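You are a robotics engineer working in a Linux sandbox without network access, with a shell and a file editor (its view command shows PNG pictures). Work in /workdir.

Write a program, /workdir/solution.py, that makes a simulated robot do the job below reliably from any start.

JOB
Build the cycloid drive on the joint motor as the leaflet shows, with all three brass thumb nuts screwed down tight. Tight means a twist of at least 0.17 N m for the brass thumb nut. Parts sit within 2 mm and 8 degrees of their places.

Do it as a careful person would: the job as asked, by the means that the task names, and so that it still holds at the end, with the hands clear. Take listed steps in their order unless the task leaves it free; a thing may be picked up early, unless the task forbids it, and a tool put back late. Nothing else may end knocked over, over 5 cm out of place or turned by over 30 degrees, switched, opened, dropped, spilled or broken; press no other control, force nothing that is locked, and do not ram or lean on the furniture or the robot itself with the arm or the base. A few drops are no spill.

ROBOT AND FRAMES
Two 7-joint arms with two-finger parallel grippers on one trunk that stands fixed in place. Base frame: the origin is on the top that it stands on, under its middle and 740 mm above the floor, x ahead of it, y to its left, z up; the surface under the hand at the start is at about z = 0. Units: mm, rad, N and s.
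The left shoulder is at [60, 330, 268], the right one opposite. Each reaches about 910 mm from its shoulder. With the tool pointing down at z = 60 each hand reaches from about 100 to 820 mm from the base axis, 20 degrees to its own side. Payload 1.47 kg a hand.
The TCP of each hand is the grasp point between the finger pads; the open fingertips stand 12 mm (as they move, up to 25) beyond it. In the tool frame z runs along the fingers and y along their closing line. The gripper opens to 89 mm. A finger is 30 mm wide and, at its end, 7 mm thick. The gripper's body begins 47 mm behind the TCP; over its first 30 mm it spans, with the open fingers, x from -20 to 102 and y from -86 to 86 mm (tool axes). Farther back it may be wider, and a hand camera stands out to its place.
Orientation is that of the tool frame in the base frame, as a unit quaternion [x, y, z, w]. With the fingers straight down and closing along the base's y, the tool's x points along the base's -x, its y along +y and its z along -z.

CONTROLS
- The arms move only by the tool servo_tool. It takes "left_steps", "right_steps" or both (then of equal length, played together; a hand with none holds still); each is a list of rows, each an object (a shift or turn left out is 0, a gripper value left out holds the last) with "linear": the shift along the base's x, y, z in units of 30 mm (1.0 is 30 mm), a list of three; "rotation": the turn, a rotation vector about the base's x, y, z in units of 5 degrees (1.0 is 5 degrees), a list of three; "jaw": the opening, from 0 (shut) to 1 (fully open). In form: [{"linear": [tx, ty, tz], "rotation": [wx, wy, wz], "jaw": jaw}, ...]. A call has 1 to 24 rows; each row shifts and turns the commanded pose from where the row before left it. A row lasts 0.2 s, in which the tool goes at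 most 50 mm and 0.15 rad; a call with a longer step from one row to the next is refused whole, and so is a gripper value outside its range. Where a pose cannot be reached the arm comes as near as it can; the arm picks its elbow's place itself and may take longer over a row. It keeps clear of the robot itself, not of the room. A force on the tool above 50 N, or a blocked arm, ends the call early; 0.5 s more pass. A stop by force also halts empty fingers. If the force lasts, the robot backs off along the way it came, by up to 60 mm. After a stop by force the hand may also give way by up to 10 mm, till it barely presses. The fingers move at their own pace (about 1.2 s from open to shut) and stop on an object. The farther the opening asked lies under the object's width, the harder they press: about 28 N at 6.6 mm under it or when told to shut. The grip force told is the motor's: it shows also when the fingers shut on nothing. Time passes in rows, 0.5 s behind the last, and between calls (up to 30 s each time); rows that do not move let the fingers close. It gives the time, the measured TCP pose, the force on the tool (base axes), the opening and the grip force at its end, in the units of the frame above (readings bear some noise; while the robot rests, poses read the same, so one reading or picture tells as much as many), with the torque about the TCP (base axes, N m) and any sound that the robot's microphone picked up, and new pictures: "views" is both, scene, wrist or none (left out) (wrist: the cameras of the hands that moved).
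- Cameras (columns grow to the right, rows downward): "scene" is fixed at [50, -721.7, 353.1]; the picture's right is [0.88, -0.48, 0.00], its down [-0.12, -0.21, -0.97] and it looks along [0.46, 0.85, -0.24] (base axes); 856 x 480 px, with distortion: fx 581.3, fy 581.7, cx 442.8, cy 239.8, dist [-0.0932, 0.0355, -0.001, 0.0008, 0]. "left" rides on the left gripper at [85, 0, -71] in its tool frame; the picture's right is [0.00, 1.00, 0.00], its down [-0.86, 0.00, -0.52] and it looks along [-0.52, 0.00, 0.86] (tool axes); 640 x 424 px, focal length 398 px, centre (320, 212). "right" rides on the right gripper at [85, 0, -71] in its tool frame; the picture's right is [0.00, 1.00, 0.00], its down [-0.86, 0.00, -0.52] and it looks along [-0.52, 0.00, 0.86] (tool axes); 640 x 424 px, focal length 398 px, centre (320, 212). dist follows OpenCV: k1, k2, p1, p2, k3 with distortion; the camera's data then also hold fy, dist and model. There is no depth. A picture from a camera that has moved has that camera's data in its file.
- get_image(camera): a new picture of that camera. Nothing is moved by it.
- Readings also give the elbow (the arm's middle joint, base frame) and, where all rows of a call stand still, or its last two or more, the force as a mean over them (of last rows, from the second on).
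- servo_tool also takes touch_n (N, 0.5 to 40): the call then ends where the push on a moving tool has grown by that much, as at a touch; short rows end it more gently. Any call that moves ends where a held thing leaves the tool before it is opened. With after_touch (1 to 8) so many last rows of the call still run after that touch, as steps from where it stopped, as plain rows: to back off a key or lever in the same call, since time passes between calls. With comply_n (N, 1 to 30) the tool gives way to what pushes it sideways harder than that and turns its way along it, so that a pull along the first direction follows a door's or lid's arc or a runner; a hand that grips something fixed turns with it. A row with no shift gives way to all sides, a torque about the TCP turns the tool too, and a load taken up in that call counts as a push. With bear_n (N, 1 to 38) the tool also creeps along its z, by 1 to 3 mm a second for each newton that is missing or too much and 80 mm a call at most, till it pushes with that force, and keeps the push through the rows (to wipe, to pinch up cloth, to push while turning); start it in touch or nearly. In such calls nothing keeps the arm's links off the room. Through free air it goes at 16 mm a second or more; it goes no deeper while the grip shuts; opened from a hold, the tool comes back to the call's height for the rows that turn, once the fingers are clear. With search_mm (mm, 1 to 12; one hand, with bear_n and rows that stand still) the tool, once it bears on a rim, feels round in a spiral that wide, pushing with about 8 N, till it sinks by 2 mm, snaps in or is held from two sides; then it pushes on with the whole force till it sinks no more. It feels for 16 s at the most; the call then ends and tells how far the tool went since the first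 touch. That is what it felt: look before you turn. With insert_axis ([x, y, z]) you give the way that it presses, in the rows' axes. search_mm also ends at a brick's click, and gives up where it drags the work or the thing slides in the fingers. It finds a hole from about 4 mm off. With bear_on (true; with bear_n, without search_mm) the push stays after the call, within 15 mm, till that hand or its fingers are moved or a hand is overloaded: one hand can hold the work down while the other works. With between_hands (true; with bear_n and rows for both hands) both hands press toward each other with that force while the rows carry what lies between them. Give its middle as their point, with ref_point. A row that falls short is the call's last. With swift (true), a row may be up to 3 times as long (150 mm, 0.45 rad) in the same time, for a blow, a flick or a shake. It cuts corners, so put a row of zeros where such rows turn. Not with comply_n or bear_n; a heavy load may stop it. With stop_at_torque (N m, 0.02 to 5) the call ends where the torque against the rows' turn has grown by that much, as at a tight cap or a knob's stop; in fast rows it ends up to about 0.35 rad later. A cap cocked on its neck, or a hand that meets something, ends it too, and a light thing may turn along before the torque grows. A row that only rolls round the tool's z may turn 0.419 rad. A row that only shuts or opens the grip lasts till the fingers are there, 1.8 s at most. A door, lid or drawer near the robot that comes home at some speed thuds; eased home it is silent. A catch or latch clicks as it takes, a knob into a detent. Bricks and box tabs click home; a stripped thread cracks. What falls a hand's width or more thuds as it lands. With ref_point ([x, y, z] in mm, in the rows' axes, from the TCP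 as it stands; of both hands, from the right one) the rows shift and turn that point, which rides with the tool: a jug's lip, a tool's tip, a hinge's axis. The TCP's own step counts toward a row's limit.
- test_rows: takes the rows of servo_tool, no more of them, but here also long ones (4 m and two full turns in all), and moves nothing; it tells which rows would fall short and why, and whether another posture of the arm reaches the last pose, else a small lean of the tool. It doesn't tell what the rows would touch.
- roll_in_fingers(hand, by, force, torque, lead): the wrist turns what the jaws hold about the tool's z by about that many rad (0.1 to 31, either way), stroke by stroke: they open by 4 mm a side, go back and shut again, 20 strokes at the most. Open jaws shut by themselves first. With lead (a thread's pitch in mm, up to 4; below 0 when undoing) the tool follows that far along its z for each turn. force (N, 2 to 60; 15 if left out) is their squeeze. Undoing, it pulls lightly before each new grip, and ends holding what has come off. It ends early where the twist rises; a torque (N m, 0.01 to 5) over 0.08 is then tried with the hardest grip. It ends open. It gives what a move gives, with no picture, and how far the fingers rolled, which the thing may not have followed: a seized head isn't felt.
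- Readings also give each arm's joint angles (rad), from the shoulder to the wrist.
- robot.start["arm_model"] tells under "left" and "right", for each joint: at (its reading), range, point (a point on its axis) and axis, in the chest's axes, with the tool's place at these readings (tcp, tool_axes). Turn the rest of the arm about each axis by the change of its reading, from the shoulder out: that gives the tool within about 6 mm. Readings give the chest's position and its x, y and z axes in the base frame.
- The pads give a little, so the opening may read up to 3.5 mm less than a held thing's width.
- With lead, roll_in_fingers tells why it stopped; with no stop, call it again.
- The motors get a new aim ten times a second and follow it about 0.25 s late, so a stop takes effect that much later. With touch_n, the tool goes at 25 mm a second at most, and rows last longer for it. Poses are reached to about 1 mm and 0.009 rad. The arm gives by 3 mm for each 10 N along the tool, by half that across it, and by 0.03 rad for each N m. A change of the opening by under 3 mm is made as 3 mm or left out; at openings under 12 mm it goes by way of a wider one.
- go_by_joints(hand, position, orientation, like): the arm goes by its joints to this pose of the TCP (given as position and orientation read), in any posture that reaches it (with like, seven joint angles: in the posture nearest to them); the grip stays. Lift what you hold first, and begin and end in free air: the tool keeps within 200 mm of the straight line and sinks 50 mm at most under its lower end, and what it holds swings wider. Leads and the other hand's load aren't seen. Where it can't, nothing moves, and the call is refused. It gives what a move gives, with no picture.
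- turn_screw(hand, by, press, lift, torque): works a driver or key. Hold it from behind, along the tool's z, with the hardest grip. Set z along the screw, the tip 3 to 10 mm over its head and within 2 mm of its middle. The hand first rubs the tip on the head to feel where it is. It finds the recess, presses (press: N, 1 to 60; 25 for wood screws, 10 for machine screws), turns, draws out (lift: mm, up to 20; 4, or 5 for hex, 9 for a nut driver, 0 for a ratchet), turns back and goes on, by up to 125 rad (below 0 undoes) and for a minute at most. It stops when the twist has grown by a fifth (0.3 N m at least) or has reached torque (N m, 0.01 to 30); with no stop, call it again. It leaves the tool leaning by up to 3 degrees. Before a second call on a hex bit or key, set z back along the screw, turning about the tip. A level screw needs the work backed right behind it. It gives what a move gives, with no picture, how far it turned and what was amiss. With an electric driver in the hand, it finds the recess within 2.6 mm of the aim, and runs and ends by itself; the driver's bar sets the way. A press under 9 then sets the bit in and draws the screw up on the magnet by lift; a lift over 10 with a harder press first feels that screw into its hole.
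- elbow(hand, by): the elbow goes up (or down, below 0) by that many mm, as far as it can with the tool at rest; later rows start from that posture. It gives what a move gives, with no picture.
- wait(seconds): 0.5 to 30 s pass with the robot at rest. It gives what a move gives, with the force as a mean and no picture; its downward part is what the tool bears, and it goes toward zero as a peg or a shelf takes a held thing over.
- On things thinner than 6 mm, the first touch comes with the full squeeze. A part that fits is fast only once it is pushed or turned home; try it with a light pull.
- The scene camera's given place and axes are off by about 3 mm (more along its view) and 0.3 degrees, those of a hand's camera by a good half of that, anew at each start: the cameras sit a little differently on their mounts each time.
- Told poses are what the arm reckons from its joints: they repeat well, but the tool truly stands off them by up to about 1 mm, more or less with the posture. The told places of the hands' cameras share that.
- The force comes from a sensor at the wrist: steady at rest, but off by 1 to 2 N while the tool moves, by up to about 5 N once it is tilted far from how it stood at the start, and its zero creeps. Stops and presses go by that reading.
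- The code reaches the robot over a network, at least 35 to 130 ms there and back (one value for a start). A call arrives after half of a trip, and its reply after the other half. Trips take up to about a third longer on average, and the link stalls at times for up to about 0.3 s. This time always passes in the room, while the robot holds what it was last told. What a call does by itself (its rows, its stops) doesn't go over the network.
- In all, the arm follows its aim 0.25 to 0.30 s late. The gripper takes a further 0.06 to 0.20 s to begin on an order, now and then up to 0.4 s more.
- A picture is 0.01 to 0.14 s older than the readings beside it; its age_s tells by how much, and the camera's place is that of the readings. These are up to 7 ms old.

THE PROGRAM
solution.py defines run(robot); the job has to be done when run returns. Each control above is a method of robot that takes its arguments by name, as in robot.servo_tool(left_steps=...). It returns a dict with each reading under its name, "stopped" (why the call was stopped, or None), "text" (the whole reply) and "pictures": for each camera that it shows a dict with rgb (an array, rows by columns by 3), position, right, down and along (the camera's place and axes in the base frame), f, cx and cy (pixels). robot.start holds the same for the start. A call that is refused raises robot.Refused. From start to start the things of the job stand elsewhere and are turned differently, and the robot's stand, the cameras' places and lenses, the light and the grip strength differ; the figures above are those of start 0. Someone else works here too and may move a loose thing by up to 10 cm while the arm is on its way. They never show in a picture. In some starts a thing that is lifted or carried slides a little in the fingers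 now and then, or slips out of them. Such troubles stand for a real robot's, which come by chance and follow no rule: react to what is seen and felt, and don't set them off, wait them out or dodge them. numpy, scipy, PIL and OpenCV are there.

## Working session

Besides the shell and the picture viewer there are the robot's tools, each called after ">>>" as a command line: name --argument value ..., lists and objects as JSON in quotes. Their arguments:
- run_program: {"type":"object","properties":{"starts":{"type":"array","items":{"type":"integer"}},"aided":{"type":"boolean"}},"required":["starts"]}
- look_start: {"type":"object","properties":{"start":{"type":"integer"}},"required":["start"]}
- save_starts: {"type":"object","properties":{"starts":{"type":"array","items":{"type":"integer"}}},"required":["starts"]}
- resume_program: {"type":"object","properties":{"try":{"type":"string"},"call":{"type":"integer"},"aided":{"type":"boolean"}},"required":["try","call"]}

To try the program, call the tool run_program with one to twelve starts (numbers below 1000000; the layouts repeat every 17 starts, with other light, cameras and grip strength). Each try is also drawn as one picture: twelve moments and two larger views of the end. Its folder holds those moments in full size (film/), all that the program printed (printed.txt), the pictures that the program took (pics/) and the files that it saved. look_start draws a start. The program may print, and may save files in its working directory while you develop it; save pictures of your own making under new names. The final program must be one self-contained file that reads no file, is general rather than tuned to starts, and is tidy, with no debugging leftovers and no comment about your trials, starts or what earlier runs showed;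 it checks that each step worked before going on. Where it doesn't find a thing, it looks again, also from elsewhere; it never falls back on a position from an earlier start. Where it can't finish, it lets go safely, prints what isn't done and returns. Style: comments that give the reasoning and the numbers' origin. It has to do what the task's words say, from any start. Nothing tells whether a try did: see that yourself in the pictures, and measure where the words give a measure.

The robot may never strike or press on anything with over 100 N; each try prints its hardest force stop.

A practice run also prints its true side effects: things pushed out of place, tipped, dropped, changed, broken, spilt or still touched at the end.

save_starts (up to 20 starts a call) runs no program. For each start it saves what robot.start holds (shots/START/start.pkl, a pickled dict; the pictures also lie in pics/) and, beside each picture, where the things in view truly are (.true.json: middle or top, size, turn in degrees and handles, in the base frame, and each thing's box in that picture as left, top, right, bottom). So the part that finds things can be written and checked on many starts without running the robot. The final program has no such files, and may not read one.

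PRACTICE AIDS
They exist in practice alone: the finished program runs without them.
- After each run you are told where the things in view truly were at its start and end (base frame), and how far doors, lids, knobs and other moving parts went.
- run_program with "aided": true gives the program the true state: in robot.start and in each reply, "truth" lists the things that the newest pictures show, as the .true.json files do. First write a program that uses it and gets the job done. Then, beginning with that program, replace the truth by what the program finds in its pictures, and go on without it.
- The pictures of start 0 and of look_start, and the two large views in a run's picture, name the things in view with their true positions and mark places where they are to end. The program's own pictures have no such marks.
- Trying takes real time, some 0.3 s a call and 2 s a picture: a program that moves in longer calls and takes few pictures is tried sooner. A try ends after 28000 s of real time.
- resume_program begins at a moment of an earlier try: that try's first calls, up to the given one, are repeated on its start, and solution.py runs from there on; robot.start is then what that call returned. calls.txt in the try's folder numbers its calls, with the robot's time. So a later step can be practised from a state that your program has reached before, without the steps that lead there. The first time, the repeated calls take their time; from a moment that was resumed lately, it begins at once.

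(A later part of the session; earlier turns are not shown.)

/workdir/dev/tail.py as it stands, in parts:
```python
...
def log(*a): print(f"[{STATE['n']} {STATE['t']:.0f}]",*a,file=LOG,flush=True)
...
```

```bash
cd /workdir/dev; cat > seg.sh <<'E'
awk -v a=$2 -v b=$3 '{n=substr($1,2)+0} n>=a && n<=b' /workdir/runs/$1/log.txt | sed 's/  */ /g' | cut -c1-${4:-170}
E
sh seg.sh 034_start30 700 832 | grep -v "test left" | awk '/travel no/{c++; if(c>4) next} {print}' | tail -24; echo; sh seg.sh 034_start30 1120 1135; echo; sh seg.sh 034_start34 1200 1245 | grep -v "test "; sh seg.sh 034_start34 1300 1316| grep -v "test "; echo; grep -n "50 N\|above" ../runs/034_start32/log.txt | cut -c1-200; sh seg.sh 034_start32 1400 1440 | tail -8
```

```text
[796 894] test right right hand would fall short: row 11, 12, 13, 14, 15 (row 11: the arm would meet the other arm; short by 33.0 m
[797 894] test right right hand would fall short: row 11, 12, 13, 14, 15 (row 11: the arm would meet the other arm; short by 33.0 m
[798 894] test right right hand would fall short: row 10, 11, 12, 13, 14 (row 10: the arm would meet the other arm; short by 31.0 m
[799 894] test right right hand would fall short: row 11, 12, 13, 14, 15 (row 11: the arm would meet the other arm; short by 32.0 m
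[800 894] test right right hand would fall short: row 10, 11, 12, 13, 14 (row 10: the arm would meet the other arm; short by 31.0 m
[801 894] test right right hand would fall short: row 11, 12, 13, 14, 15 (row 11: the arm would meet the other arm; short by 24.0 m
[802 894] test right right hand would fall short: row 12, 13, 14, 15, 16 (row 12: the arm would meet the other arm; short by 23.0 m
[803 894] test right right hand would fall short: row 11, 12, 13, 14, 15 (row 11: the arm would meet the other arm; short by 40.0 m
[804 894] test right right hand would fall short: row 11, 12, 13, 14, 15 (row 11: the arm would meet the other arm; short by 38.0 m
[805 894] test right right hand would fall short: row 11, 12, 13, 14, 15 (row 11: the arm would meet the other arm; short by 38.0 m
[806 894] test right right hand would fall short: row 10, 11, 12, 13, 14 (row 10: the arm would meet the other arm; short by 35.0 m
[807 894] test right right hand would fall short: row 11, 12, 13, 14, 15 (row 11: the arm would meet the other arm; short by 30.0 m
[808 894] test right right hand would fall short: row 12, 13, 14, 15, 16 (row 12: the arm would meet the other arm; short by 27.0 m
[809 894] test right right hand would fall short: row 11, 12, 13, 14, 15 (row 11: the arm would meet the other arm; short by 36.0 m
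[810 894] test right right hand would fall short: row 10, 11, 12, 13, 14 (row 10: the arm would meet the other arm; short by 34.0 m
[813 923] approach roller [126. 136. 7.] tilt 0.00 yaw 0.00 left [128.59 126.34 28.1 -1.31 0. ] cost -9.2 elbow [-234.1 302.9 308.1] swing -287
[815 924] identified roller [124.73 135.58 7. ] tilt 0.00 yaw 0.00 share 0.80
[816 926] servo_tool left {} [131.2, 126.8, 188.9] [0.2, -0.3, 0.2] 24.1 stopped in row 1 (left hand): the arm was blocked (forearm on something outside); the comm []
[818 927] identified roller [124.76 135.25 7. ] tilt 0.00 yaw 0.00 share 0.88
[819 929] servo_tool left {} [133.1, 127.5, 188.9] [0.2, -0.4, 0.3] 24.1 stopped in row 1 (left hand): the arm was blocked (forearm on something outside); the comm []
[821 930] servo_tool left {} [134.1, 128.2, 189.1] [0.4, -0.3, 0.3] 24.1 stopped in row 1 (left hand): the arm was blocked (forearm on something outside); the comm []
[826 939] pick roller [-10.36 -0. -20.37] tilt 0.00 yaw 1.31 w 14.1 at [127.2 125.3 43.4]
[829 944] servo_tool left {'touch_n': 3} [205.9, 102.4, 27.4] [0.2, -0.3, 0.7] 14.1 stopped in row 10 (left hand): the force on the tool changed by as much as was asked; 
[831 946] set_aside roller [200.48 111.22 7. ] tilt 0.00 yaw 0.31 hand [206.08 102.5 107.4 -1. -0. ]

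[1121 1270] pick roller [ -0.73 -0. -21.04] tilt 0.00 yaw 0.79 w 14.1 at [258.5 162.9 44.1]
[1123 1271] located hand roller [ -1.08 0.08 -21.08] tilt 0.00 yaw 0.79 d [-0.34 0.08 -0.04] share 0.89
[1126 1276] DROPPED roller [349. -27.8 110. ]
[1126 1276] travel RAISED Missed()
[1128 1282] servo_tool left {} [422.6, 161.6, 360.4] [0.2, -0.3, 0.6] 21.8 stopped in row 22 (left hand): the arm was blocked (forearm on something outside); the com []
[1128 1282] travel no left [400. 340. 360. 0. 0.]
[1130 1285] go_by_joints left {} [400.2, 340.1, 360.6] [0.0, -0.4, 0.5] 21.8 []

[1202 2065] approach roller [237.03 56.64 7.07] tilt 1.57 yaw -1.30 left [227.39 53.98 28.17 0.27 0. ] cost 14.2 elbow [-171.1 195.2 398.1] swing -267
[1204 2066] identified roller [237.4 56.56 6.78] tilt 1.57 yaw 1.83 share 0.82
[1207 2069] identified roller [237.54 56.58 6.68] tilt 1.57 yaw 1.83 share 0.79
[1213 2077] pick roller [ 9.99 0. -21.05] tilt 1.57 yaw 1.56 w 14.1 at [228. 54. 44.2]
[1216 2082] servo_tool left {'touch_n': 3} [208.1, 86.3, 27.7] [0.2, 0.4, 0.1] 14.1 stopped in row 10 (left hand): the force on the tool changed by as much as was asked; 
[1218 2084] set_aside roller [216.69 85.97 7. ] tilt 1.57 yaw 1.56 hand [206.69 85.97 108.07 0. 0. ]
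[1222 2094] go_by_joints left {} [400.1, 339.5, 360.1] [0.0, 0.5, -0.4] 25.6 []
[1224 2099] approach roller [216.69 85.97 7. ] tilt 1.57 yaw 1.56 left [216.54 75.97 28.1 -1.59 0. ] cost -6.9 elbow [-169.1 256.2 443. ] swing -234
[1226 2100] identified roller [216.37 87.49 7. ] tilt 1.57 yaw 0.14 share 0.71
[1229 2103] identified roller [216.92 86.31 7.02] tilt 1.57 yaw 1.59 share 0.76
[1235 2111] pick roller [-10.61 0. -21.48] tilt 1.57 yaw -3.11 w 14.1 at [216.9 75.5 43.9]
[1237 2118] servo_tool left {} [316.3, 153.9, 58.3] [0.6, 0.0, 1.3] 14.1 stopped in row 15 (left hand): the arm was blocked (forearm on something outside); the com []
[1237 2118] travel no left [324.55 164.58 43.7 -1.6 1.15]
[1237 2118] travel no left [366.07 177.43 43.7 -1.5 1.15]
[1237 2118] travel no left [324.51 232.12 43.7 -1.4 1.15]
[1237 2118] travel no left [320.85 204.85 43.7 -2. 1.15]
[1237 2118] travel no left [373.51 176.09 43.7 -2. 1.15]
[1237 2118] travel no left [407.41 197.07 43.7 -1.4 1.15]
[1237 2118] travel no left [387.31 208.15 43.7 -1.9 1.15]
[1237 2118] travel no left [326.73 200.11 43.7 -2.5 1.15]
[1237 2118] travel no left [338.69 286.62 43.7 -1.2 1.15]
[1237 2118] travel no left [418.94 232.42 43.7 -1.3 1.15]
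[1237 2118] travel no left [368.09 280.66 43.7 -1.2 1.15]
[1237 2118] travel no left [338.37 227.38 43.7 -2.4 1.15]
[1237 2118] travel no left [490.54 103.14 43.7 -1. 1.15]
[1237 2118] travel no left [426.5 232.57 43.7 -1.8 1.15]
[1237 2118] travel no left [405.72 156.96 43.7 -2.5 1.15]
[1237 2118] travel no left [470.2 173.11 43.7 -1.9 1.15]
[1237 2118] travel no left [469.71 210.93 43.7 -0.8 1.15]
[1237 2118] travel no left [421.26 192.34 43.7 -2.4 1.15]
[1237 2118] travel no left [504.92 205.82 43.7 -1.3 1.15]
[1237 2118] travel no left [463.79 263.69 43.7 -1.7 1.15]
[1240 2124] servo_tool left {'touch_n': 3} [217.5, 75.4, 28.0] [-0.1, 0.5, 0.4] 14.1 stopped in row 10 (left hand): the force on the tool changed by as much as was asked;
[1242 2127] set_aside roller [216.69 85.97 7. ] tilt 1.57 yaw 1.67 hand [217.44 75.39 108.48 -1.5 -0. ]
[1300 2229] identified roller [214.77 84.49 7.01] tilt 1.57 yaw 1.63 share 0.72
[1305 2235] pick roller [ -9.8 0. -21.82] tilt 1.57 yaw 3.09 w 14.1 at [215.9 75.1 44.4]
[1307 2241] servo_tool left {} [314.4, 150.7, 57.2] [0.4, 0.0, 0.8] 14.1 stopped in row 13 (left hand): the arm was blocked (forearm on something outside); the com []
[1307 2241] travel no left [324.57 165.22 43.09 -1.6 1.15]
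[1307 2241] travel no left [366.03 178.08 43.09 -1.5 1.15]
[1307 2241] travel no left [392.36 163.69 43.09 -1.5 1.15]
[1310 2246] servo_tool left {'touch_n': 3} [295.3, 219.9, 27.3] [0.3, -0.6, 2.1] 14.1 stopped in row 10 (left hand): the force on the tool changed by as much as was asked
[1312 2248] servo_tool left {} [311.0, 249.9, 43.7] [0.3, -0.5, 0.9] 25.9 stopped in row 4 (left hand): the arm was blocked (forearm on something outside); the comm []
[1312 2248] set_aside roller [288.17 205.35 7. ] tilt 0.00 yaw 1.14 hand [311. 249.9 43.7 -2. 1.15]
[1316 2258] go_by_joints left {} [399.8, 340.0, 360.4] [-0.2, 0.2, -0.3] 25.9 []

491:[1224 1826]    servo_tool left {'bear_n': 12, 'search_mm': 3} [306.7, 51.1, 71.6] [-0.2, 0.8, 0.1] 13.7 stopped in row 4 (left hand): the force on the tool passed its limit at 50 N (the readings [
[1417 2094] pick roller [ -0.11 0. -21.56] tilt 0.00 yaw -0.53 w 14.1 at [329.5 437.6 44.8]
[1419 2095] located hand roller [ -0.45 -0.63 -21.53] tilt 0.00 yaw -0.53 d [-0.34 -0.63 0.03] share 0.87
[1424 2104] located hand roller [ -0.45 -0.61 -21.5 ] tilt 0.00 yaw -0.53 d [0. 0.03 0.03] share 0.87
[1426 2108] servo_tool left {'touch_n': 4} [363.6, 51.2, 74.1] [-0.5, -0.7, 0.0] 14.1 stopped in row 10 (left hand): the force on the tool changed by as much as was asked
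[1426 2108] insert roller True yaw -0.65 off [-0.52 -0.14 -0.4 ] w 14.1
[1430 2111] located roller [363.54 50.47 53.37] tilt 0.00 yaw 0.00 d [ 0.2 -0.62 0.37] share 0.76
[1433 2120] go_by_joints left {} [400.3, 339.8, 360.2] [-0.3, 0.7, -0.7] 19.1 []
[1433 2120] cpu 239 grip 23.8 19.4 elbow y (528.0, 1432, [400.9, 339.4, 360.8])
```

```bash
cd /workdir/dev; wc -l p*.py; cat p1_base.py p5_arm.py
```

```text
  120 p1_base.py
   61 p2_view.py
  332 p3_shapes.py
  142 p4_survey.py
  146 p5_arm.py
  547 p6_job.py
 1348 total
"""Builds the cycloid drive on the joint motor, in the leaflet's order.

The hand cameras survey the table and are calibrated on the motor. Each part is looked at from close by, gripped,
measured in the fingers, lowered by touch and checked in a picture. Lengths are in mm, angles in rad; the sizes of the
parts and of the gripper were measured in the hand cameras' pictures.
"""
import re
from collections import namedtuple
from contextlib import suppress
from functools import lru_cache
from itertools import cycle, islice, product

import cv2
import numpy as np
from scipy.spatial.transform import Rotation

TURN = 2 * np.pi


class Trouble(Exception):
    """A step went wrong in a way that the program can't mend."""


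class Missed(Exception):
    """A part is not where it was thought to be, so the table has to be looked over again."""


def unit(angle):
    return np.stack([np.cos(angle), np.sin(angle)], -1)


def bearing(vector):
    return np.arctan2(vector[1], vector[0])


def wrap(angle, period=TURN):
    return (angle + period / 2) % period - period / 2


def spin(vector):
    return Rotation.from_rotvec(vector).as_matrix()


def lattice(*axes):
    return np.stack(np.meshgrid(*axes, indexing='ij'), -1)


def attitude(yaw, lean=0., twist=0.):
    """Axes turned by twist about z, then leant by lifting the side that x points to, then turned by yaw."""
    return Rotation.from_euler('ZYZ', [yaw, -lean, twist]).as_matrix()


def placed(points, pose):
    """Where the points of a thing are when it stands at the pose (x, y, z, yaw[, lean[, twist]])."""
    return points @ attitude(*pose[3:]).T + pose[:3]


def pose_of(place, axes):
    yaw, lean = bearing(-axes[:, 2]), np.arccos(np.clip(axes[2, 2], -1, 1))
    return np.r_[place, yaw, lean, bearing(axes[:, 0] @ attitude(yaw, lean))]


def drum(x, y, radius, bottom, top):
    """Points round an upright cylinder."""
    angle, z = lattice(np.arange(16) * TURN / 16, np.linspace(bottom, top, 5)).reshape(-1, 2).T
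    return np.c_[[x, y] + radius * unit(angle), z]


def gap(points, cylinders):
    """The least distance of the points from the upright cylinders (x, y, radius, bottom, top), up to 50 mm."""
    x, y, radius, bottom, top = np.reshape(cylinders, (-1, 5)).T
    aside = np.hypot(points[:, :1] - x, points[:, 1:2] - y) - radius
    return np.maximum(aside, np.maximum(points[:, 2:] - top, bottom - points[:, 2:])).min(initial=50)


# ---------------------------------------------------------------- the robot's build

SHOULDER = {'left': np.array([60., 330.]), 'right': np.array([60., -330.])}
FULL_OPENING = 89.

# Upright cylinders (x, y, radius, bottom, top): the arms' feet, columns and shoulders, the trunk and its bracket.
ROBOT = [(*at, *size) for at in SHOULDER.values() for size in ((64, 0, 12), (50, 0, 200), (70, 200, 340))] \
    + [(0, 0, 47, 0, 60), (0, 0, 40, 60, 400), (45, 0, 30, 75, 115)]

# The hand frame is the tool frame turned over: x points to the camera's side and z up the wrist.
FLIP = np.diag([1., -1., -1.])
# The camera's nominal place and axes (right, down, along) in the hand frame; calibration finds what it is off by.
CAMERA_PLACE = np.array([85., 0., 71.])
CAMERA_AXES = np.array([[0, -1, 0], [-.856, 0, .517], [-.517, 0, -.856]]).T
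# Boxes (x0, x1, y0, y1, z0, z1) in the hand frame. A finger's count y from its pad and z from its tip.
FINGER = [(-15, 15, 0, 7, 0, 20), (-15, 15, 0, 12.5, 20, 43), (-16, 16, 0, 31, 43, 56), (-17, 17, 0, 55, 56, 95)]
BODY = [(-25, 32, -54, 54, 43, 150), (-56, -25, -35, 35, 78, 118), (30, 103, -24, 24, 56, 85),
        (103, 116, -24, 24, 70, 97), (-40, 40, -40, 40, 150, 280)]


def tip_reach(opening):
    """How far the fingertips stand beyond the TCP; the fingers swing back as they open."""
    return np.interp(opening, [30, 45, 60, 89], [25.1, 23.7, 21, 12.3])


def tip_depth(opening, lean):
    """How far the lowest corner of the fingertips lies under the TCP."""
    return tip_reach(opening) * np.cos(lean) + 15 * abs(np.sin(lean))


def finger_boxes(opening):
    return [(x0, x1, *sorted(side * (opening / 2 + np.array([y0, y1]))), z0 - tip_reach(opening), z1 - tip_reach(opening))
            for x0, x1, y0, y1, z0, z1 in FINGER for side in (-1, 1)]


@lru_cache
def hand_points(opening):
    """Points on the hand's surface: close together on the fingers, which pass between pins, sparse elsewhere."""
    points = []
    for box in finger_boxes(opening) + BODY:
        low, high = np.array(box[::2], float), np.array(box[1::2], float)
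        counts = np.ceil((high - low) / ([3.5, 3.5, 10] if low[2] < 10 else 18)).astype(int) + 1
        block = lattice(*map(np.linspace, low, high, counts)).reshape(-1, 3)
        points.append(block[((block == low) | (block == high)).any(1)])
    return np.concatenate(points)


# ---------------------------------------------------------------- moving an arm

PARKED = {'left': np.array([400., 340, 360, 0, 0]), 'right': np.array([400., -340, 360, 0, 0])}
# Joint angles near the parked poses. An arm keeps its posture from there on; the left elbow has to lean in, off the wall.
POSTURE = {'left': [-1., -.7, .7, 2.1, .4, 1.6, -.45], 'right': [0, -.48, 0, 2.19, 0, 1.42, 0]}


class Arm:
    """One arm. A pose is (x, y, z, yaw, lean) of its hand frame, with the yaw not wrapped: joint 7 has its ends."""

    def __init__(self, robot, side):
        self.robot, self.side, self.shoulder = robot, side, SHOULDER[side]
        self.model, self.chest = robot.start['arm_model'][side], robot.start['chest position']
        self.mount, self.motor = np.zeros(6), None
        self.held, self.span = None, 0.  # the part in the hand frame, and the opening at which it is held
        self.yaw, self.usual_swing = 0., None
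        self.read(robot.start, anew=True)

    def read(self, reply, anew=False):
        """Takes in a reply; anew, rows count from where the tool stands. Gives why the call stopped, or None."""
        stopped = reply['stopped']
        self.place = np.array(reply[self.side + '_position'], float)
        self.axes = Rotation.from_quat(reply[self.side + '_orientation']).as_matrix() @ FLIP
        self.opening, self.elbow = reply[self.side + '_gripper_width'], np.array(reply[self.side + '_elbow'])
        self.joints = np.array(reply[self.side + '_joint angles'])
        self.yaw += wrap(bearing(self.axes[:, 1]) - TURN / 4 - self.yaw)
        lost = self.held and (self.opening < self.span - 3 or 'left the tool' in (stopped or ''))
        if anew or stopped or lost:
            self.aim = self.place, self.axes
        if lost:
            self.held = None
            raise Missed
        return stopped

    def outward(self, place):
        """The yaw that puts the camera on the far side from the shoulder: the middle of joint 7's range."""
        return bearing(place[:2] - self.shoulder)

    def wrist_range(self, pose):
        """How far from the shoulder's axis the wrist is: under 205 mm the elbow is at its end, over 690 it is straight."""
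        return np.hypot(*(pose[:2] - 250 * np.sin(pose[4]) * unit(pose[3]) - self.shoulder))

    def pose(self):
        place, axes = self.aim
        return np.r_[place, self.yaw + wrap(bearing(axes[:, 1]) - TURN / 4 - self.yaw), np.arctan2(axes[2, 0], axes[2, 2])]

    def arc(self, start, goal, step):
        """Poses from start to goal that swing round the shoulder, so that the arm never folds up on the way."""
        first, last = (np.r_[np.hypot(*(pose[:2] - self.shoulder)), self.outward(pose), pose[2:]] for pose in (start, goal))
        change = last - first
        length = np.linalg.norm(change[:3] * [1, max(first[0], last[0]), 1])
        count = int(np.ceil(max(length / step, np.hypot(*change[3:]) / .125, 1)))  # a row may turn 0.15 rad
        way = first + np.arange(1, count + 1)[:, None] / count * change
        return list(np.c_[self.shoulder + way[:, :1] * unit(way[:, 1]), way[:, 2:]])

    def through(self, stops, step):
        return [pose for start, goal in zip([self.pose(), *stops], stops) for pose in self.arc(start, goal, step)]

    def rows(self, frames):
        return [{'linear': list((place - before) / 30),
                 'rotation': list(Rotation.from_matrix(axes @ turned.T).as_rotvec(degrees=True) / 5)}
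                for (before, turned), (place, axes) in zip([self.aim, *frames], frames)]

    def reaches(self, way, then):
        """Whether the arm can follow the way and then take these poses. The test takes 24 rows, so the way is thinned out."""
        poses = way[::-1][::len(way) // (24 - len(then)) + 1][::-1] + list(then)
        rows = self.rows([(pose[:3], attitude(*pose[3:])) for pose in poses])
        return 'every row is in reach' in self.robot.test_rows(**{self.side + '_steps': rows})['text']

    def behaves(self, poses, most_y):
        """Whether the elbow stays under this y on the way, and no joint meets its end: there the elbow would jump round.

        The arm turns its joints as little as it can, so its way is foreseen by the pseudo-inverse of its model.
        """
        joints, (low, high) = self.joints, np.transpose(self.model['range']) + [[.06], [-.06]]
        for pose in np.repeat(poses, 2, 0):  # two Newton steps to each, damped near singular postures
            axes = np.r_[self.model['axis'], self.model['tool_axes']]
            points = np.r_[self.model['point'], [self.model['tcp']]] + self.chest
            for k, turn in reversed(list(enumerate(spin(axes[:7] * (joints - self.model['at'])[:, None])))):
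                axes[k:], points[k:] = axes[k:] @ turn.T, (points[k:] - points[k]) @ turn.T + points[k]
            turn = Rotation.from_matrix(attitude(*pose[3:]) @ FLIP @ axes[7:]).as_rotvec()
            slopes = np.c_[np.cross(axes[:7], points[7] - points[:7]) / 300, axes[:7]]  # 300 mm count as 1 rad
            joints = joints + slopes @ np.linalg.solve(slopes.T @ slopes + .003 * np.eye(6), np.r_[(pose[:3] - points[7]) / 300, turn])
            beyond = abs(joints - joints.clip(low, high)) > abs(self.joints - self.joints.clip(low, high)) + .01
            if beyond.any() or points[3, 1] > max(most_y, self.elbow[1] + 5):
                return False
        return True

    def play(self, frames, opening=None, **options):
        """Moves through (place, axes) frames. Gives why it stopped on the way, or None."""
        for first in range(0, len(frames), 24):
            rows = self.rows(frames[first:first + 24])
            if opening is not None:
                rows[0]['jaw'] = opening / FULL_OPENING
            self.aim = frames[first + len(rows) - 1]
            stopped = self.read(self.robot.servo_tool(**{self.side + '_steps': rows}, **options))
            if stopped or np.linalg.norm(self.place - self.aim[0]) > 5:
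                self.aim = self.place, self.axes
                return stopped or 'the arm fell short'
        return None

    def go(self, stops, opening=None, step=40., **options):
        return self.play([(pose[:3], attitude(*pose[3:])) for pose in self.through(stops, step)], opening, **options)

    def shift(self, by, turn=(0, 0, 0), step=20., **options):
        """A straight move from the commanded pose. A last row that stands still lets the arm settle."""
        count = int(np.ceil(max(np.linalg.norm(by) / step, np.linalg.norm(turn) / .1, 1)))
        return self.play([(self.aim[0] + share * np.array(by), spin(share * np.array(turn)) @ self.aim[1])
                          for share in np.minimum(np.arange(1, count + 2) / count, 1)], **options)

    def home_in(self, goal):
        """The arm reaches poses in steps of about 1 mm and 0.01 rad. This takes the step that is nearest the goal."""
        for _ in range(3):
            off, turn = goal[:3] - self.place, Rotation.from_matrix(attitude(*goal[3:]) @ self.axes.T).as_rotvec()
            if abs(off[:2]).max() < .6 and abs(turn).max() < .007:
                return
            self.shift(np.round(off * .9), turn * (abs(turn) > .006))

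    def swing(self):
        """How far the elbow stands beside the upright plane through shoulder and hand."""
        return (self.elbow[:2] - self.shoulder) @ unit(self.outward(self.place) + TURN / 4)

    def swung_out(self):
        """The elbow can creep round over many moves."""
        return self.usual_swing is None or abs(self.swing() - self.usual_swing) > 30

    def take_posture(self):
        goal = PARKED[self.side]
        orientation = Rotation.from_matrix(attitude(*goal[3:]) @ FLIP).as_quat()
        reply = self.robot.go_by_joints(hand=self.side, position=list(goal[:3]), orientation=list(orientation),
                                        like=POSTURE[self.side])
        self.yaw = goal[3]
        self.read(reply, anew=True)
        self.usual_swing = self.swing()

    def jaws(self, opening):
        self.held = None
        self.read(self.robot.servo_tool(**{self.side + '_steps': [{'jaw': opening / FULL_OPENING}]}))

    def look(self):
        """A picture bears no readings, so they are taken just before it, with the arm at rest."""
        self.read(self.robot.wait(seconds=.5))
        picture = self.robot.get_image(camera=self.side)['pictures'][self.side]
        return View(picture, self.place, self.axes, self.opening, self.mount)
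```

```bash
cd /workdir/dev; cat p6_job.py | head -420
```

```text
# ---------------------------------------------------------------- the workplace

# Poses for the survey, all above the leaflet's top. Two rows: one looks back at the arms' feet, one ahead.
SURVEY = {'left': [(540, 330, 340, 0, .35), (540, 80, 340, 0, .35), (340, 80, 330, -.3, 0), (340, 340, 330, 0, 0)],
          'right': [(540, -260, 340, 0, .35), (540, -40, 340, 0, .35), (340, -80, 330, .3, 0), (340, -300, 330, 0, 0)]}
MARGIN = 8  # kept from everything on the way
FOREARM = 135  # kept between elbow and wall: the forearm's axis passes 78 mm off the elbow, and it is 45 mm in radius
LIFT = 16  # parts are carried this low over the table: just above the small ones, and not far to fall


def raised(pose, by):
    return pose + [0, 0, by, 0, 0]


def backed(pose, by):
    """The hand drawn back along its fingers."""
    return pose + np.r_[by * attitude(*pose[3:])[:, 2], 0, 0]


class Workplace:
    """What stands where, and how the hands get about without touching it."""

    def __init__(self, robot):
        self.robot = robot
        self.arms = [Arm(robot, side) for side in SHOULDER]
        self.busy = None
        self.motor = self.leaflet = self.fixed = None
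        self.cam = np.zeros(2)
        self.loose, self.built, self.mistaken = [], [], []
        self.wanted = dict.fromkeys(KINDS, 1) | {'roller': len(PINS), 'nut': len(POSTS)}
        self.shifts = cycle([(0, 0), (-25, 70), (30, -70)])

    def solids(self, besides=None):
        return np.concatenate([self.fixed] + [part.solids() for part in self.loose + self.built if part is not besides])

    @staticmethod
    def near(points, solids):
        """The solids that come within 30 mm of the points' box."""
        low, high = points.min(0) - 30, points.max(0) + 30
        aside = np.linalg.norm(solids[:, :2] - solids[:, :2].clip(low[:2], high[:2]), axis=1)
        return solids[(aside < solids[:, 2]) & (solids[:, 4] > low[2])]

    def clearance(self, points, poses, solids):
        """The least gap that these points of the hand frame keep, over all poses; the hand's body also from the table."""
        gaps = []
        for pose in poses:
            at = placed(points, pose)
            gaps += [gap(at, self.near(at, solids)), at[points[:, 2] > 40, 2].min()]
        return min(gaps)

    def headroom(self, points, pose, solids):
        """The least z of the hand at which these points of it pass over the table and what stands on it."""
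        at = placed(points, raised(pose, -pose[2]))
        x, y, radius, _, top = self.near(at, solids[solids[:, 4] < 300]).T  # what is taller has to be gone round
        over = np.hypot(at[:, :1] - x, at[:, 1:2] - y) < radius + MARGIN
        return (np.max(over * (top + MARGIN), axis=1, initial=LIFT) - at[:, 2]).max()

    @staticmethod
    def bulk(arm, opening=None):
        """Points on the hand and on what it holds."""
        return np.concatenate([hand_points(max(arm.opening, opening or 0))] + ([arm.held.points()] if arm.held else []))

    def travel(self, arm, goal, opening=None, then=()):
        """Goes to the goal by a clear way, provided that the arm can then take the further poses. Tells whether it did.

        An empty hand flies level; one with a part keeps low, and climbs only over what is in the way.
        """
        points, solids, step = self.bulk(arm, opening), self.solids(), 20 if arm.held else 35
        for detour in (False, True):
            start = arm.pose()
            middle = (start + goal) / 2
            middle[:2] = arm.shoulder + 360 * unit(arm.outward(middle))
            way = np.array([start] + arm.through([middle] * detour + [goal], step))
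            heights = np.array([self.headroom(points, pose, solids) for pose in way])
            if arm.held:
                apart = np.maximum(abs(np.arange(len(way))[:, None] - np.arange(len(way))) - 1, 0)
                way[:, 2] = np.maximum((heights - 25 * apart).max(1), min(start[2], goal[2]))
            else:
                way[:, 2] = max(*heights, start[2], goal[2])
            way = arm.through([*way, goal], 1.3 * step)
            if self.clearance(points, way, solids) >= min(MARGIN, self.clearance(points, [start, goal], solids)) - 2 \
                    and arm.behaves([*way, *then], self.motor[1] + WALL - FOREARM) \
                    and arm.reaches(way, then) and not arm.go(way, opening):
                return True
        return False

    def engage(self, arm):
        """Only one arm works at a time; the other waits high up on its own side."""
        if self.busy not in (None, arm):
            self.park(self.busy)
        if arm.swung_out():
            self.park(arm)
        self.busy = arm

    def park(self, arm):
        goal = PARKED[arm.side]
        arrived = np.allclose(arm.place, goal[:3], atol=2) or self.motor is not None and self.travel(arm, goal)
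        if not arrived:
            arm.shift([0, 0, max(goal[2] - arm.place[2], 0)])
        if not arrived or arm.swung_out():
            arm.take_posture()
        self.busy = None

    def overview(self, arm, shift):
        """Pictures of this arm's half of the table, with the fingers shut so that they hide little."""
        self.engage(arm)
        self.park(arm)
        views = []
        for pose in SURVEY[arm.side]:
            arm.go([pose + np.r_[shift, 0, 0, 0]], opening=0)
            views.append(arm.look())
        arm.go([PARKED[arm.side]])
        return views

    def round_motor(self, arm):
        """Close pictures of the motor from four sides."""
        self.engage(arm)
        yaws = arm.outward(self.motor) + np.array([-1.9, -.65, .65, 1.9])
        return [arm.look() for yaw in yaws if self.travel(arm, np.r_[self.motor[:2] + 25 * unit(yaw), 195, yaw, 0], 0)]

    def calibrate(self, arm):
        """Each arm keeps its own figure of the motor, so that its own errors cancel."""
        views = self.round_motor(arm)
        if len(views) < 2:
            raise Trouble(f'the {arm.side} hand could not look at the motor')
        quarters = [[self.motor + [0, 0, 0, k * TURN / 4 + turn] for turn in np.linspace(-.15, .15, 7)] for k in range(4)]
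        guesses = [search(views[:1], motor_shape, poses, 10, step=2) for poses in quarters]
        arm.motor, arm.mount, share = max((calibrate(views, pose) for pose in guesses), key=lambda result: result[2])
        if share < .4:
            raise Trouble('the motor does not look as expected')
        self.motor, self.fixed = arm.motor, fixed_solids(arm.motor, self.leaflet)
        for view in views:
            view.remount(arm.mount)
        self.cam += unit(find_cam(views, arm.motor))

    def survey(self):
        """Finds all loose parts anew. If any is missing, it adds views from other places and from round the motor."""
        views = []
        for _ in range(2):
            shift = next(self.shifts)
            fresh = [(arm, self.overview(arm, shift)) for arm in self.arms]
            views += [view for _, some in fresh for view in some]
            if self.motor is None:
                place, quality = find_motor(views)
                if quality < .3:
                    continue
                self.motor = np.r_[place, 0, 0]
                self.leaflet = find_leaflet(views, self.motor)
                self.fixed = fixed_solids(self.motor, self.leaflet)
                for arm, some in fresh:
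                    self.calibrate(arm)
                    for view in some:
                        view.remount(arm.mount)
            self.sort_out(views)
            if not self.missing():
                return
        if self.motor is None:
            raise Trouble('the motor was not found')
        views += self.round_motor(self.arms[int(self.motor[1] < 0)])
        for name in self.missing():
            self.hunt(name, views)

    def missing(self):
        return [name for name, count in self.wanted.items() for _ in range(count - sum(part.name == name for part in self.loose))]

    def zone(self, name):
        """The cells of TABLE where this part may yet be: between wall and rig, and off the parts already found."""
        zone = (TABLE[..., 0] > 40) & (TABLE[..., 1] > self.motor[1] + RIG) & (TABLE[..., 1] < self.motor[1] + WALL - 10)
        for *centre, radius, _, _ in [solid for part in self.loose for solid in part.solids()]:
            zone &= np.linalg.norm(TABLE - centre, axis=2) > radius + 3
        for part in self.mistaken:
            zone &= (np.linalg.norm(TABLE - part.middle[:2], axis=2) > 8) | (part.name != name)
        return zone

    def sort_out(self, views):
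        """Lists the parts on the open table, the plainest first. Each is masked out, so that one next to it shows alone."""
        masks = [mask_without(view, motor_bodies(self.motor) + [leaflet_points(self.leaflet)]) for view in views]
        self.loose = []
        for name in LIKENESS:
            for _ in range(self.wanted[name]):
                quality, *spot = likeliest(name, views, masks, self.zone(name), 0)
                if quality < (.6 if name in BARE_STEEL else .45):
                    break
                part = Part.resting(name, spot)
                if name == 'cover':  # its arms are in the way of other things
                    part, _ = part.located(views, 3, (3, 3, 0, 0, .1), turns=np.arange(0, TURN / 3, .1))
                self.loose.append(part)
                mask_out(part, views, masks)

    def hunt(self, name, views):
        """Looks for a part that may have fallen on its side, or onto the motor's plate, its deck or what is built on it.

        The likeliest places, two on the motor and three beside it, are tested by fitting the part's edges there.
        """
        masks, zone, found = [mask_without(view, [leaflet_points(self.leaflet)]) for view in views], self.zone(name), []

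        def test(quality, *spot):
            middle = np.add([spot], [0, 0, 7])
            showing = [view for view, mask in zip(views, masks) if sample(mask, view.project(middle))[0]]
            if quality > .15 and showing:
                nearest = sorted(showing, key=lambda view: np.linalg.norm(view.eye - middle))[:3]
                part, share = Part.resting(name, spot, astray=True).identified(nearest, 9)
                found.append((share + quality / 2, part))

        for part in self.loose + [part for part in self.built if {part.name, name} <= {'roller', 'nut'}]:
            mask_out(part, views, masks)
        deck = zone & (np.linalg.norm(TABLE - self.motor[:2], axis=2) < 75)
        for place in sorted(likeliest(name, views, masks, deck, z) for z in range(46, 95, 8))[-2:]:
            test(*place)
        for view, mask in zip(views, masks):
            view.block(drum(*self.motor[:2], 72, 38, 46), mask)
        for _ in range(3):
            place = likeliest(name, views, masks, zone, 3)
            zone &= np.linalg.norm(TABLE - place[1:3], axis=2) > 25
            test(*place)
        if found:
            self.loose.append(max(found, key=lambda result: result[0])[1])


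# ---------------------------------------------------------------- picking up and putting down

# Leans of the hand. Beyond the first the camera would meet the table, beyond the last the gripper's body.
LEANS = (-.7, -.6, -.45, -.3, 0, .5, .75, 1., 1.15)
# pose: of the hand when it grips; width: of the part between the pads; opening: of the fingers on their way there.
Grasp = namedtuple('Grasp', 'cost arm pose width opening')


def lowerings(held, width):
    """(cost, lean of the hand, the part's lean at rest) for the ways to put a held part down, the best first.

    Leaning the hand stands a fallen part up: let go within 0.5 rad of upright, it drops onto its foot.
    """
    ways = []
    for lean in LEANS:
        part = held.moved(np.zeros(3), attitude(0, lean))
        fall = max(part.bottom() + tip_depth(width, lean) + 1.5, 0)  # where the fingertips meet the table first
        ways += [(20 * rank + 8 * abs(part.tilt - rest) + fall + abs(lean), lean, rest)
                 for rank, rest in enumerate(held.kind.rests) if abs(part.tilt - rest) < (.25 if rest else .52)]
    return sorted(ways)


class Picker(Workplace):
    def __init__(self, robot):
        super().__init__(robot)
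        self.failed = []  # poses at which a grip came to nothing

    def grasps(self, part, leans, offsets):
        """Ways to grip the part, the best first. An offset is how far across the pads it lies, and how far the hand is raised."""
        kind, solids, found = part.kind, self.solids(part), []
        floor, length = part.bottom() + kind.ledge * (part.tilt < .5), max(solid[4] for solid in kind.solids)
        if abs(part.axes[2, 2]) > .8:
            sides = [(yaw, kind.width) for yaw in np.arange(24) * TURN / 24]
        else:  # on its side, it is taken across its axis or by its ends
            sides = [(part.pose[3] + k * TURN / 4, length if k % 2 else kind.width) for k in range(4)]
        for (yaw, width), lean, (aside, rise) in product(sides, leans, offsets):
            axes, opening = attitude(yaw, lean), width + (6 if part.astray else 10)
            place = part.middle - axes @ [aside, 0, 4 - tip_reach(width)]
            place[2] = max(place[2], floor + 2.2 + tip_depth(width, lean)) + rise
            held, points, pose = part.held_at(place, axes), hand_points(opening), np.r_[place, yaw, lean]
            ways = lowerings(held, width)
            # The pads have to cover the part's middle or, on an upright part, at least its top 3 mm.
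            spots = [held.middle] + [held.place + (length - 3) * held.axes[:, 2]] * int(part.tilt < .5)
            hold = max(min(z + tip_reach(width), 15 - abs(x), 4) for x, _, z in spots)
            if not ways or hold < 1:
                continue
            room = min(self.clearance(points, [backed(pose, by) for by in (0, 45, 100, 160)], solids),
                       5 * gap((placed(points, pose) - part.place) @ part.axes, kind.solids))
            for arm in self.arms:
                turn = wrap(yaw - arm.outward(place))
                if room > 1.5 and abs(turn) < 2.65 and 205 < arm.wrist_range(pose) < 690:  # joint 7 ends at about 3 rad
                    across = max(-place[1] * np.sign(arm.shoulder[1]), 0)
                    cost = ways[0][0] + abs(arm.wrist_range(pose) - 380) / 60 + across / 40 + 2 * (arm is not self.busy) \
                        + abs(turn) + 4 * abs(lean) + rise - min(room, 10) - hold \
                        + 8 * sum(np.allclose(place, at, atol=15) and np.allclose(axes, its, atol=.4) for at, its in self.failed)
                    found.append(Grasp(cost, arm, np.r_[place, arm.outward(place) + turn, lean], width, opening))
        return sorted(found, key=lambda grasp: grasp.cost)

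    def approach(self, part):
        """Brings a hand to where it looks at the part; upright and squarely if possible. Gives the grasp, or None."""
        squarely = [([0], [(0, 0), (0, 5)])] if part.tilt < .1 and not part.astray else []
        for leans, offsets in squarely + [(LEANS, [*product((0, -5, 5, -10, 10), (0, 3)), (0, 6)])]:
            grasps = self.grasps(part, leans, offsets)
            for arm in dict.fromkeys(grasp.arm for grasp in grasps):
                self.engage(arm)
                for grasp in [grasp for grasp in grasps if grasp.arm is arm][:40]:
                    if abs(arm.opening - grasp.opening) > 3:
                        arm.jaws(grasp.opening)  # how near the arm goes to the robot's body depends on it
                    if self.travel(arm, backed(grasp.pose, 160), then=[backed(grasp.pose, 80), backed(grasp.pose, -3)]):
                        return grasp
        return None

    def examine(self, grasp, part):
        """Looks at the part from afar and from close by. Gives it as it is found, and the grasp's pose shifted onto it."""
        arm, views, found = grasp.arm, part.views[-2:], part
        for reach in (9, 4):
            views.append(arm.look())
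            found, _ = found.identified(views, reach)
            if found.fitted(views[-1:], np.zeros(5))[1] < .3:  # the newest picture counts: someone may have moved it
                self.mistaken = self.mistaken[-2:] + [part]
                arm.go([backed(grasp.pose, 160)])
                raise Missed
            pose, found.views = grasp.pose + np.r_[found.middle - part.middle, 0, 0], views
            if self.clearance(hand_points(grasp.opening), [backed(pose, 45)], self.solids(part)) < 1:
                return found, None
            arm.go([backed(pose, 45)])
        same = abs(found.tilt - part.tilt) < .3 and abs(found.axes[:, 2] @ part.axes[:, 2]) > .985
        clear = self.clearance(hand_points(grasp.opening), [pose], self.solids(part)) > 1
        return found, pose if same and clear and arm.reaches([], [pose]) else None

    def pick(self, name):
        """Tries to pick up a part of this name, the one nearest the motor first. Gives the arm that holds it, or None."""
        parts = sorted((part for part in self.loose if part.name == name), key=lambda part: np.hypot(*(part.place[:2] - self.motor[:2])))
        for part in parts:
            grasp = self.approach(part)
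            if grasp:
                break
        else:
            self.mistaken = self.mistaken[-2:] + parts[:1]
            raise Missed
        arm = grasp.arm
        found, pose = self.examine(grasp, part)
        self.loose[self.loose.index(part)] = found
        if pose is not None:
            found.views = []
            near = backed(pose, 45)
            arm.home_in(near)
            if not arm.shift(np.r_[(pose - near)[:2], pose[2] - arm.place[2]], step=5, touch_n=6):
                arm.jaws(0)
                if abs(arm.opening - grasp.width + 1) < 3:
                    return self.lift(arm, found)
                arm.jaws(grasp.opening)
        self.failed.append((grasp.pose[:3], attitude(*grasp.pose[3:])))
        arm.go([backed(arm.pose(), 100)])
        return None

    def lift(self, arm, part):
        held = part.held_at(arm.place, arm.axes)
        arm.held, arm.span = held.moved([0, -held.middle[1], 0], np.eye(3)), arm.opening  # the pads have centred it
        self.loose.remove(part)
        # Further out from among the motor's pins or from beside the robot; the hub's pins show from 40 mm up.
        far = part.astray or abs(arm.pose()[4]) > .1 or part.name == 'hub'
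        if 'force' in (arm.shift(arm.axes[:, 2] * (45 if far else LIFT), step=5, touch_n=10) or ''):
            arm.jaws(arm.span + 6)
            raise Trouble(f'the {part.name} is stuck')
        return arm

    def set_aside(self, arm):
        """Puts the held part down, upright if it can, at a free place where an upright hand can take it."""
        held, start, solids = arm.held, arm.pose(), self.solids()
        opening, size = arm.span + 12, np.linalg.norm(held.points() - held.middle, axis=1).max()
        spots = [np.r_[arm.shoulder + radius * unit(angle), 5] for radius in range(260, 540, 30) for angle in np.arange(-1.3, 1.3, .1)]
        spots = [spot for spot in spots if spot[0] > 180 and gap(spot[None], solids - [0, 0, -size, 10, -10]) > 30]
        for _, lean, rest in lowerings(held, arm.span)[:3]:
            places = []
            for spot, turn in product(spots, np.arange(-2, 2.1, .5)):
                yaw = arm.outward(spot) + turn
                part = held.moved(np.zeros(3), attitude(yaw, lean))
                down = np.r_[spot[:2] - part.middle[:2], max(-part.bottom(), tip_depth(arm.span, lean) + 1.5), yaw, lean]
                if 250 < arm.wrist_range(down) < 600:
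                    places.append((np.hypot(*(down - start)[:2]) + 60 * abs(yaw - start[3]) + 40 * abs(turn), down, spot, part))
            clear = (place[1:] for place in sorted(places, key=lambda place: place[0])
                     if self.clearance(hand_points(opening), [place[1], backed(place[1], 80)], solids) > 6)
            for down, spot, part in islice(clear, 0, 60, 3):
                if self.travel(arm, raised(down, LIFT), then=[raised(down, -4), backed(down, 80)]):
                    arm.shift([0, 0, -LIFT - 2], step=2, touch_n=3)
                    arm.jaws(opening)
                    arm.go([backed(down, 80)], step=20)
                    self.loose.append(Part.resting(held.name, spot * [1, 1, 0], part.pose[3] if rest else part.heading, rest))
                    return
        raise Trouble(f'there is no free place to put the {held.name} down')


# ---------------------------------------------------------------- the job

TIGHT = .17  # N m, as the job asks
NUT_HOME = 77  # the top of the cover's arms
NUDGES = [(0, 0, 0), (1, 0, 0), (-1, 0, 0), (0, 1, 0), (0, -1, 0), (0, 0, .01), (0, 0, -.01)]  # x, y, yaw


class Job(Picker):
    def __init__(self, robot):
        super().__init__(robot)
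        self.slack = 0  # nuts that are on but didn't take the torque

    @staticmethod
    def measure(arm, reach, depth, spread, swing=0.):
        """Finds how the part sits in the fingers. Of the two, a shift along x or z, one has to be taken as known."""
        turns = np.linspace(-swing, swing, 2 * int(swing / .05) + 1)
        part, share = arm.held.located([arm.look().in_hand()], reach, spread, depth, turns)
        if share > .3:
            arm.held = part

    @staticmethod
    def hand_for(held, seat, yaw):
        """The upright hand's pose that brings the held part to its seat."""
        return np.r_[seat.place - attitude(yaw) @ held.place, yaw, 0]

    def carry(self, arm, seat):
        """Brings the held part over its seat, with the fingers turned to where they have room. Tells whether it did."""
        held, kind, solids, start, outward = arm.held, seat.kind, self.solids(), arm.pose(), arm.outward(seat.place)
        yaws = outward + wrap(seat.heading - held.heading - outward + np.arange(0, TURN - .01, kind.period or TURN / 48))
        hand = hand_points(kind.width + 5)
        hand = hand[hand[:, 2] > 1 - tip_reach(kind.width)]  # the tips themselves come close to what the part rests on

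        def cost(yaw):
            room = self.clearance(hand, [self.hand_for(held, seat, yaw)], solids)
            return abs(yaw - outward) + .3 * abs(yaw - start[3]) - 3 * min(room, 3.5)

        for yaw in sorted(yaws[abs(yaws - outward) < 2.4], key=cost)[:12]:
            down = self.hand_for(held, seat, yaw)
            over = max(self.headroom(self.bulk(arm), down, solids) - down[2], kind.entry + MARGIN - kind.seat)
            if self.travel(arm, raised(down, over), then=[down]):
                return True
        return False

    def insert(self, arm, seat):
        """Lowers the part onto its seat by touch. Tells whether it got there.
```

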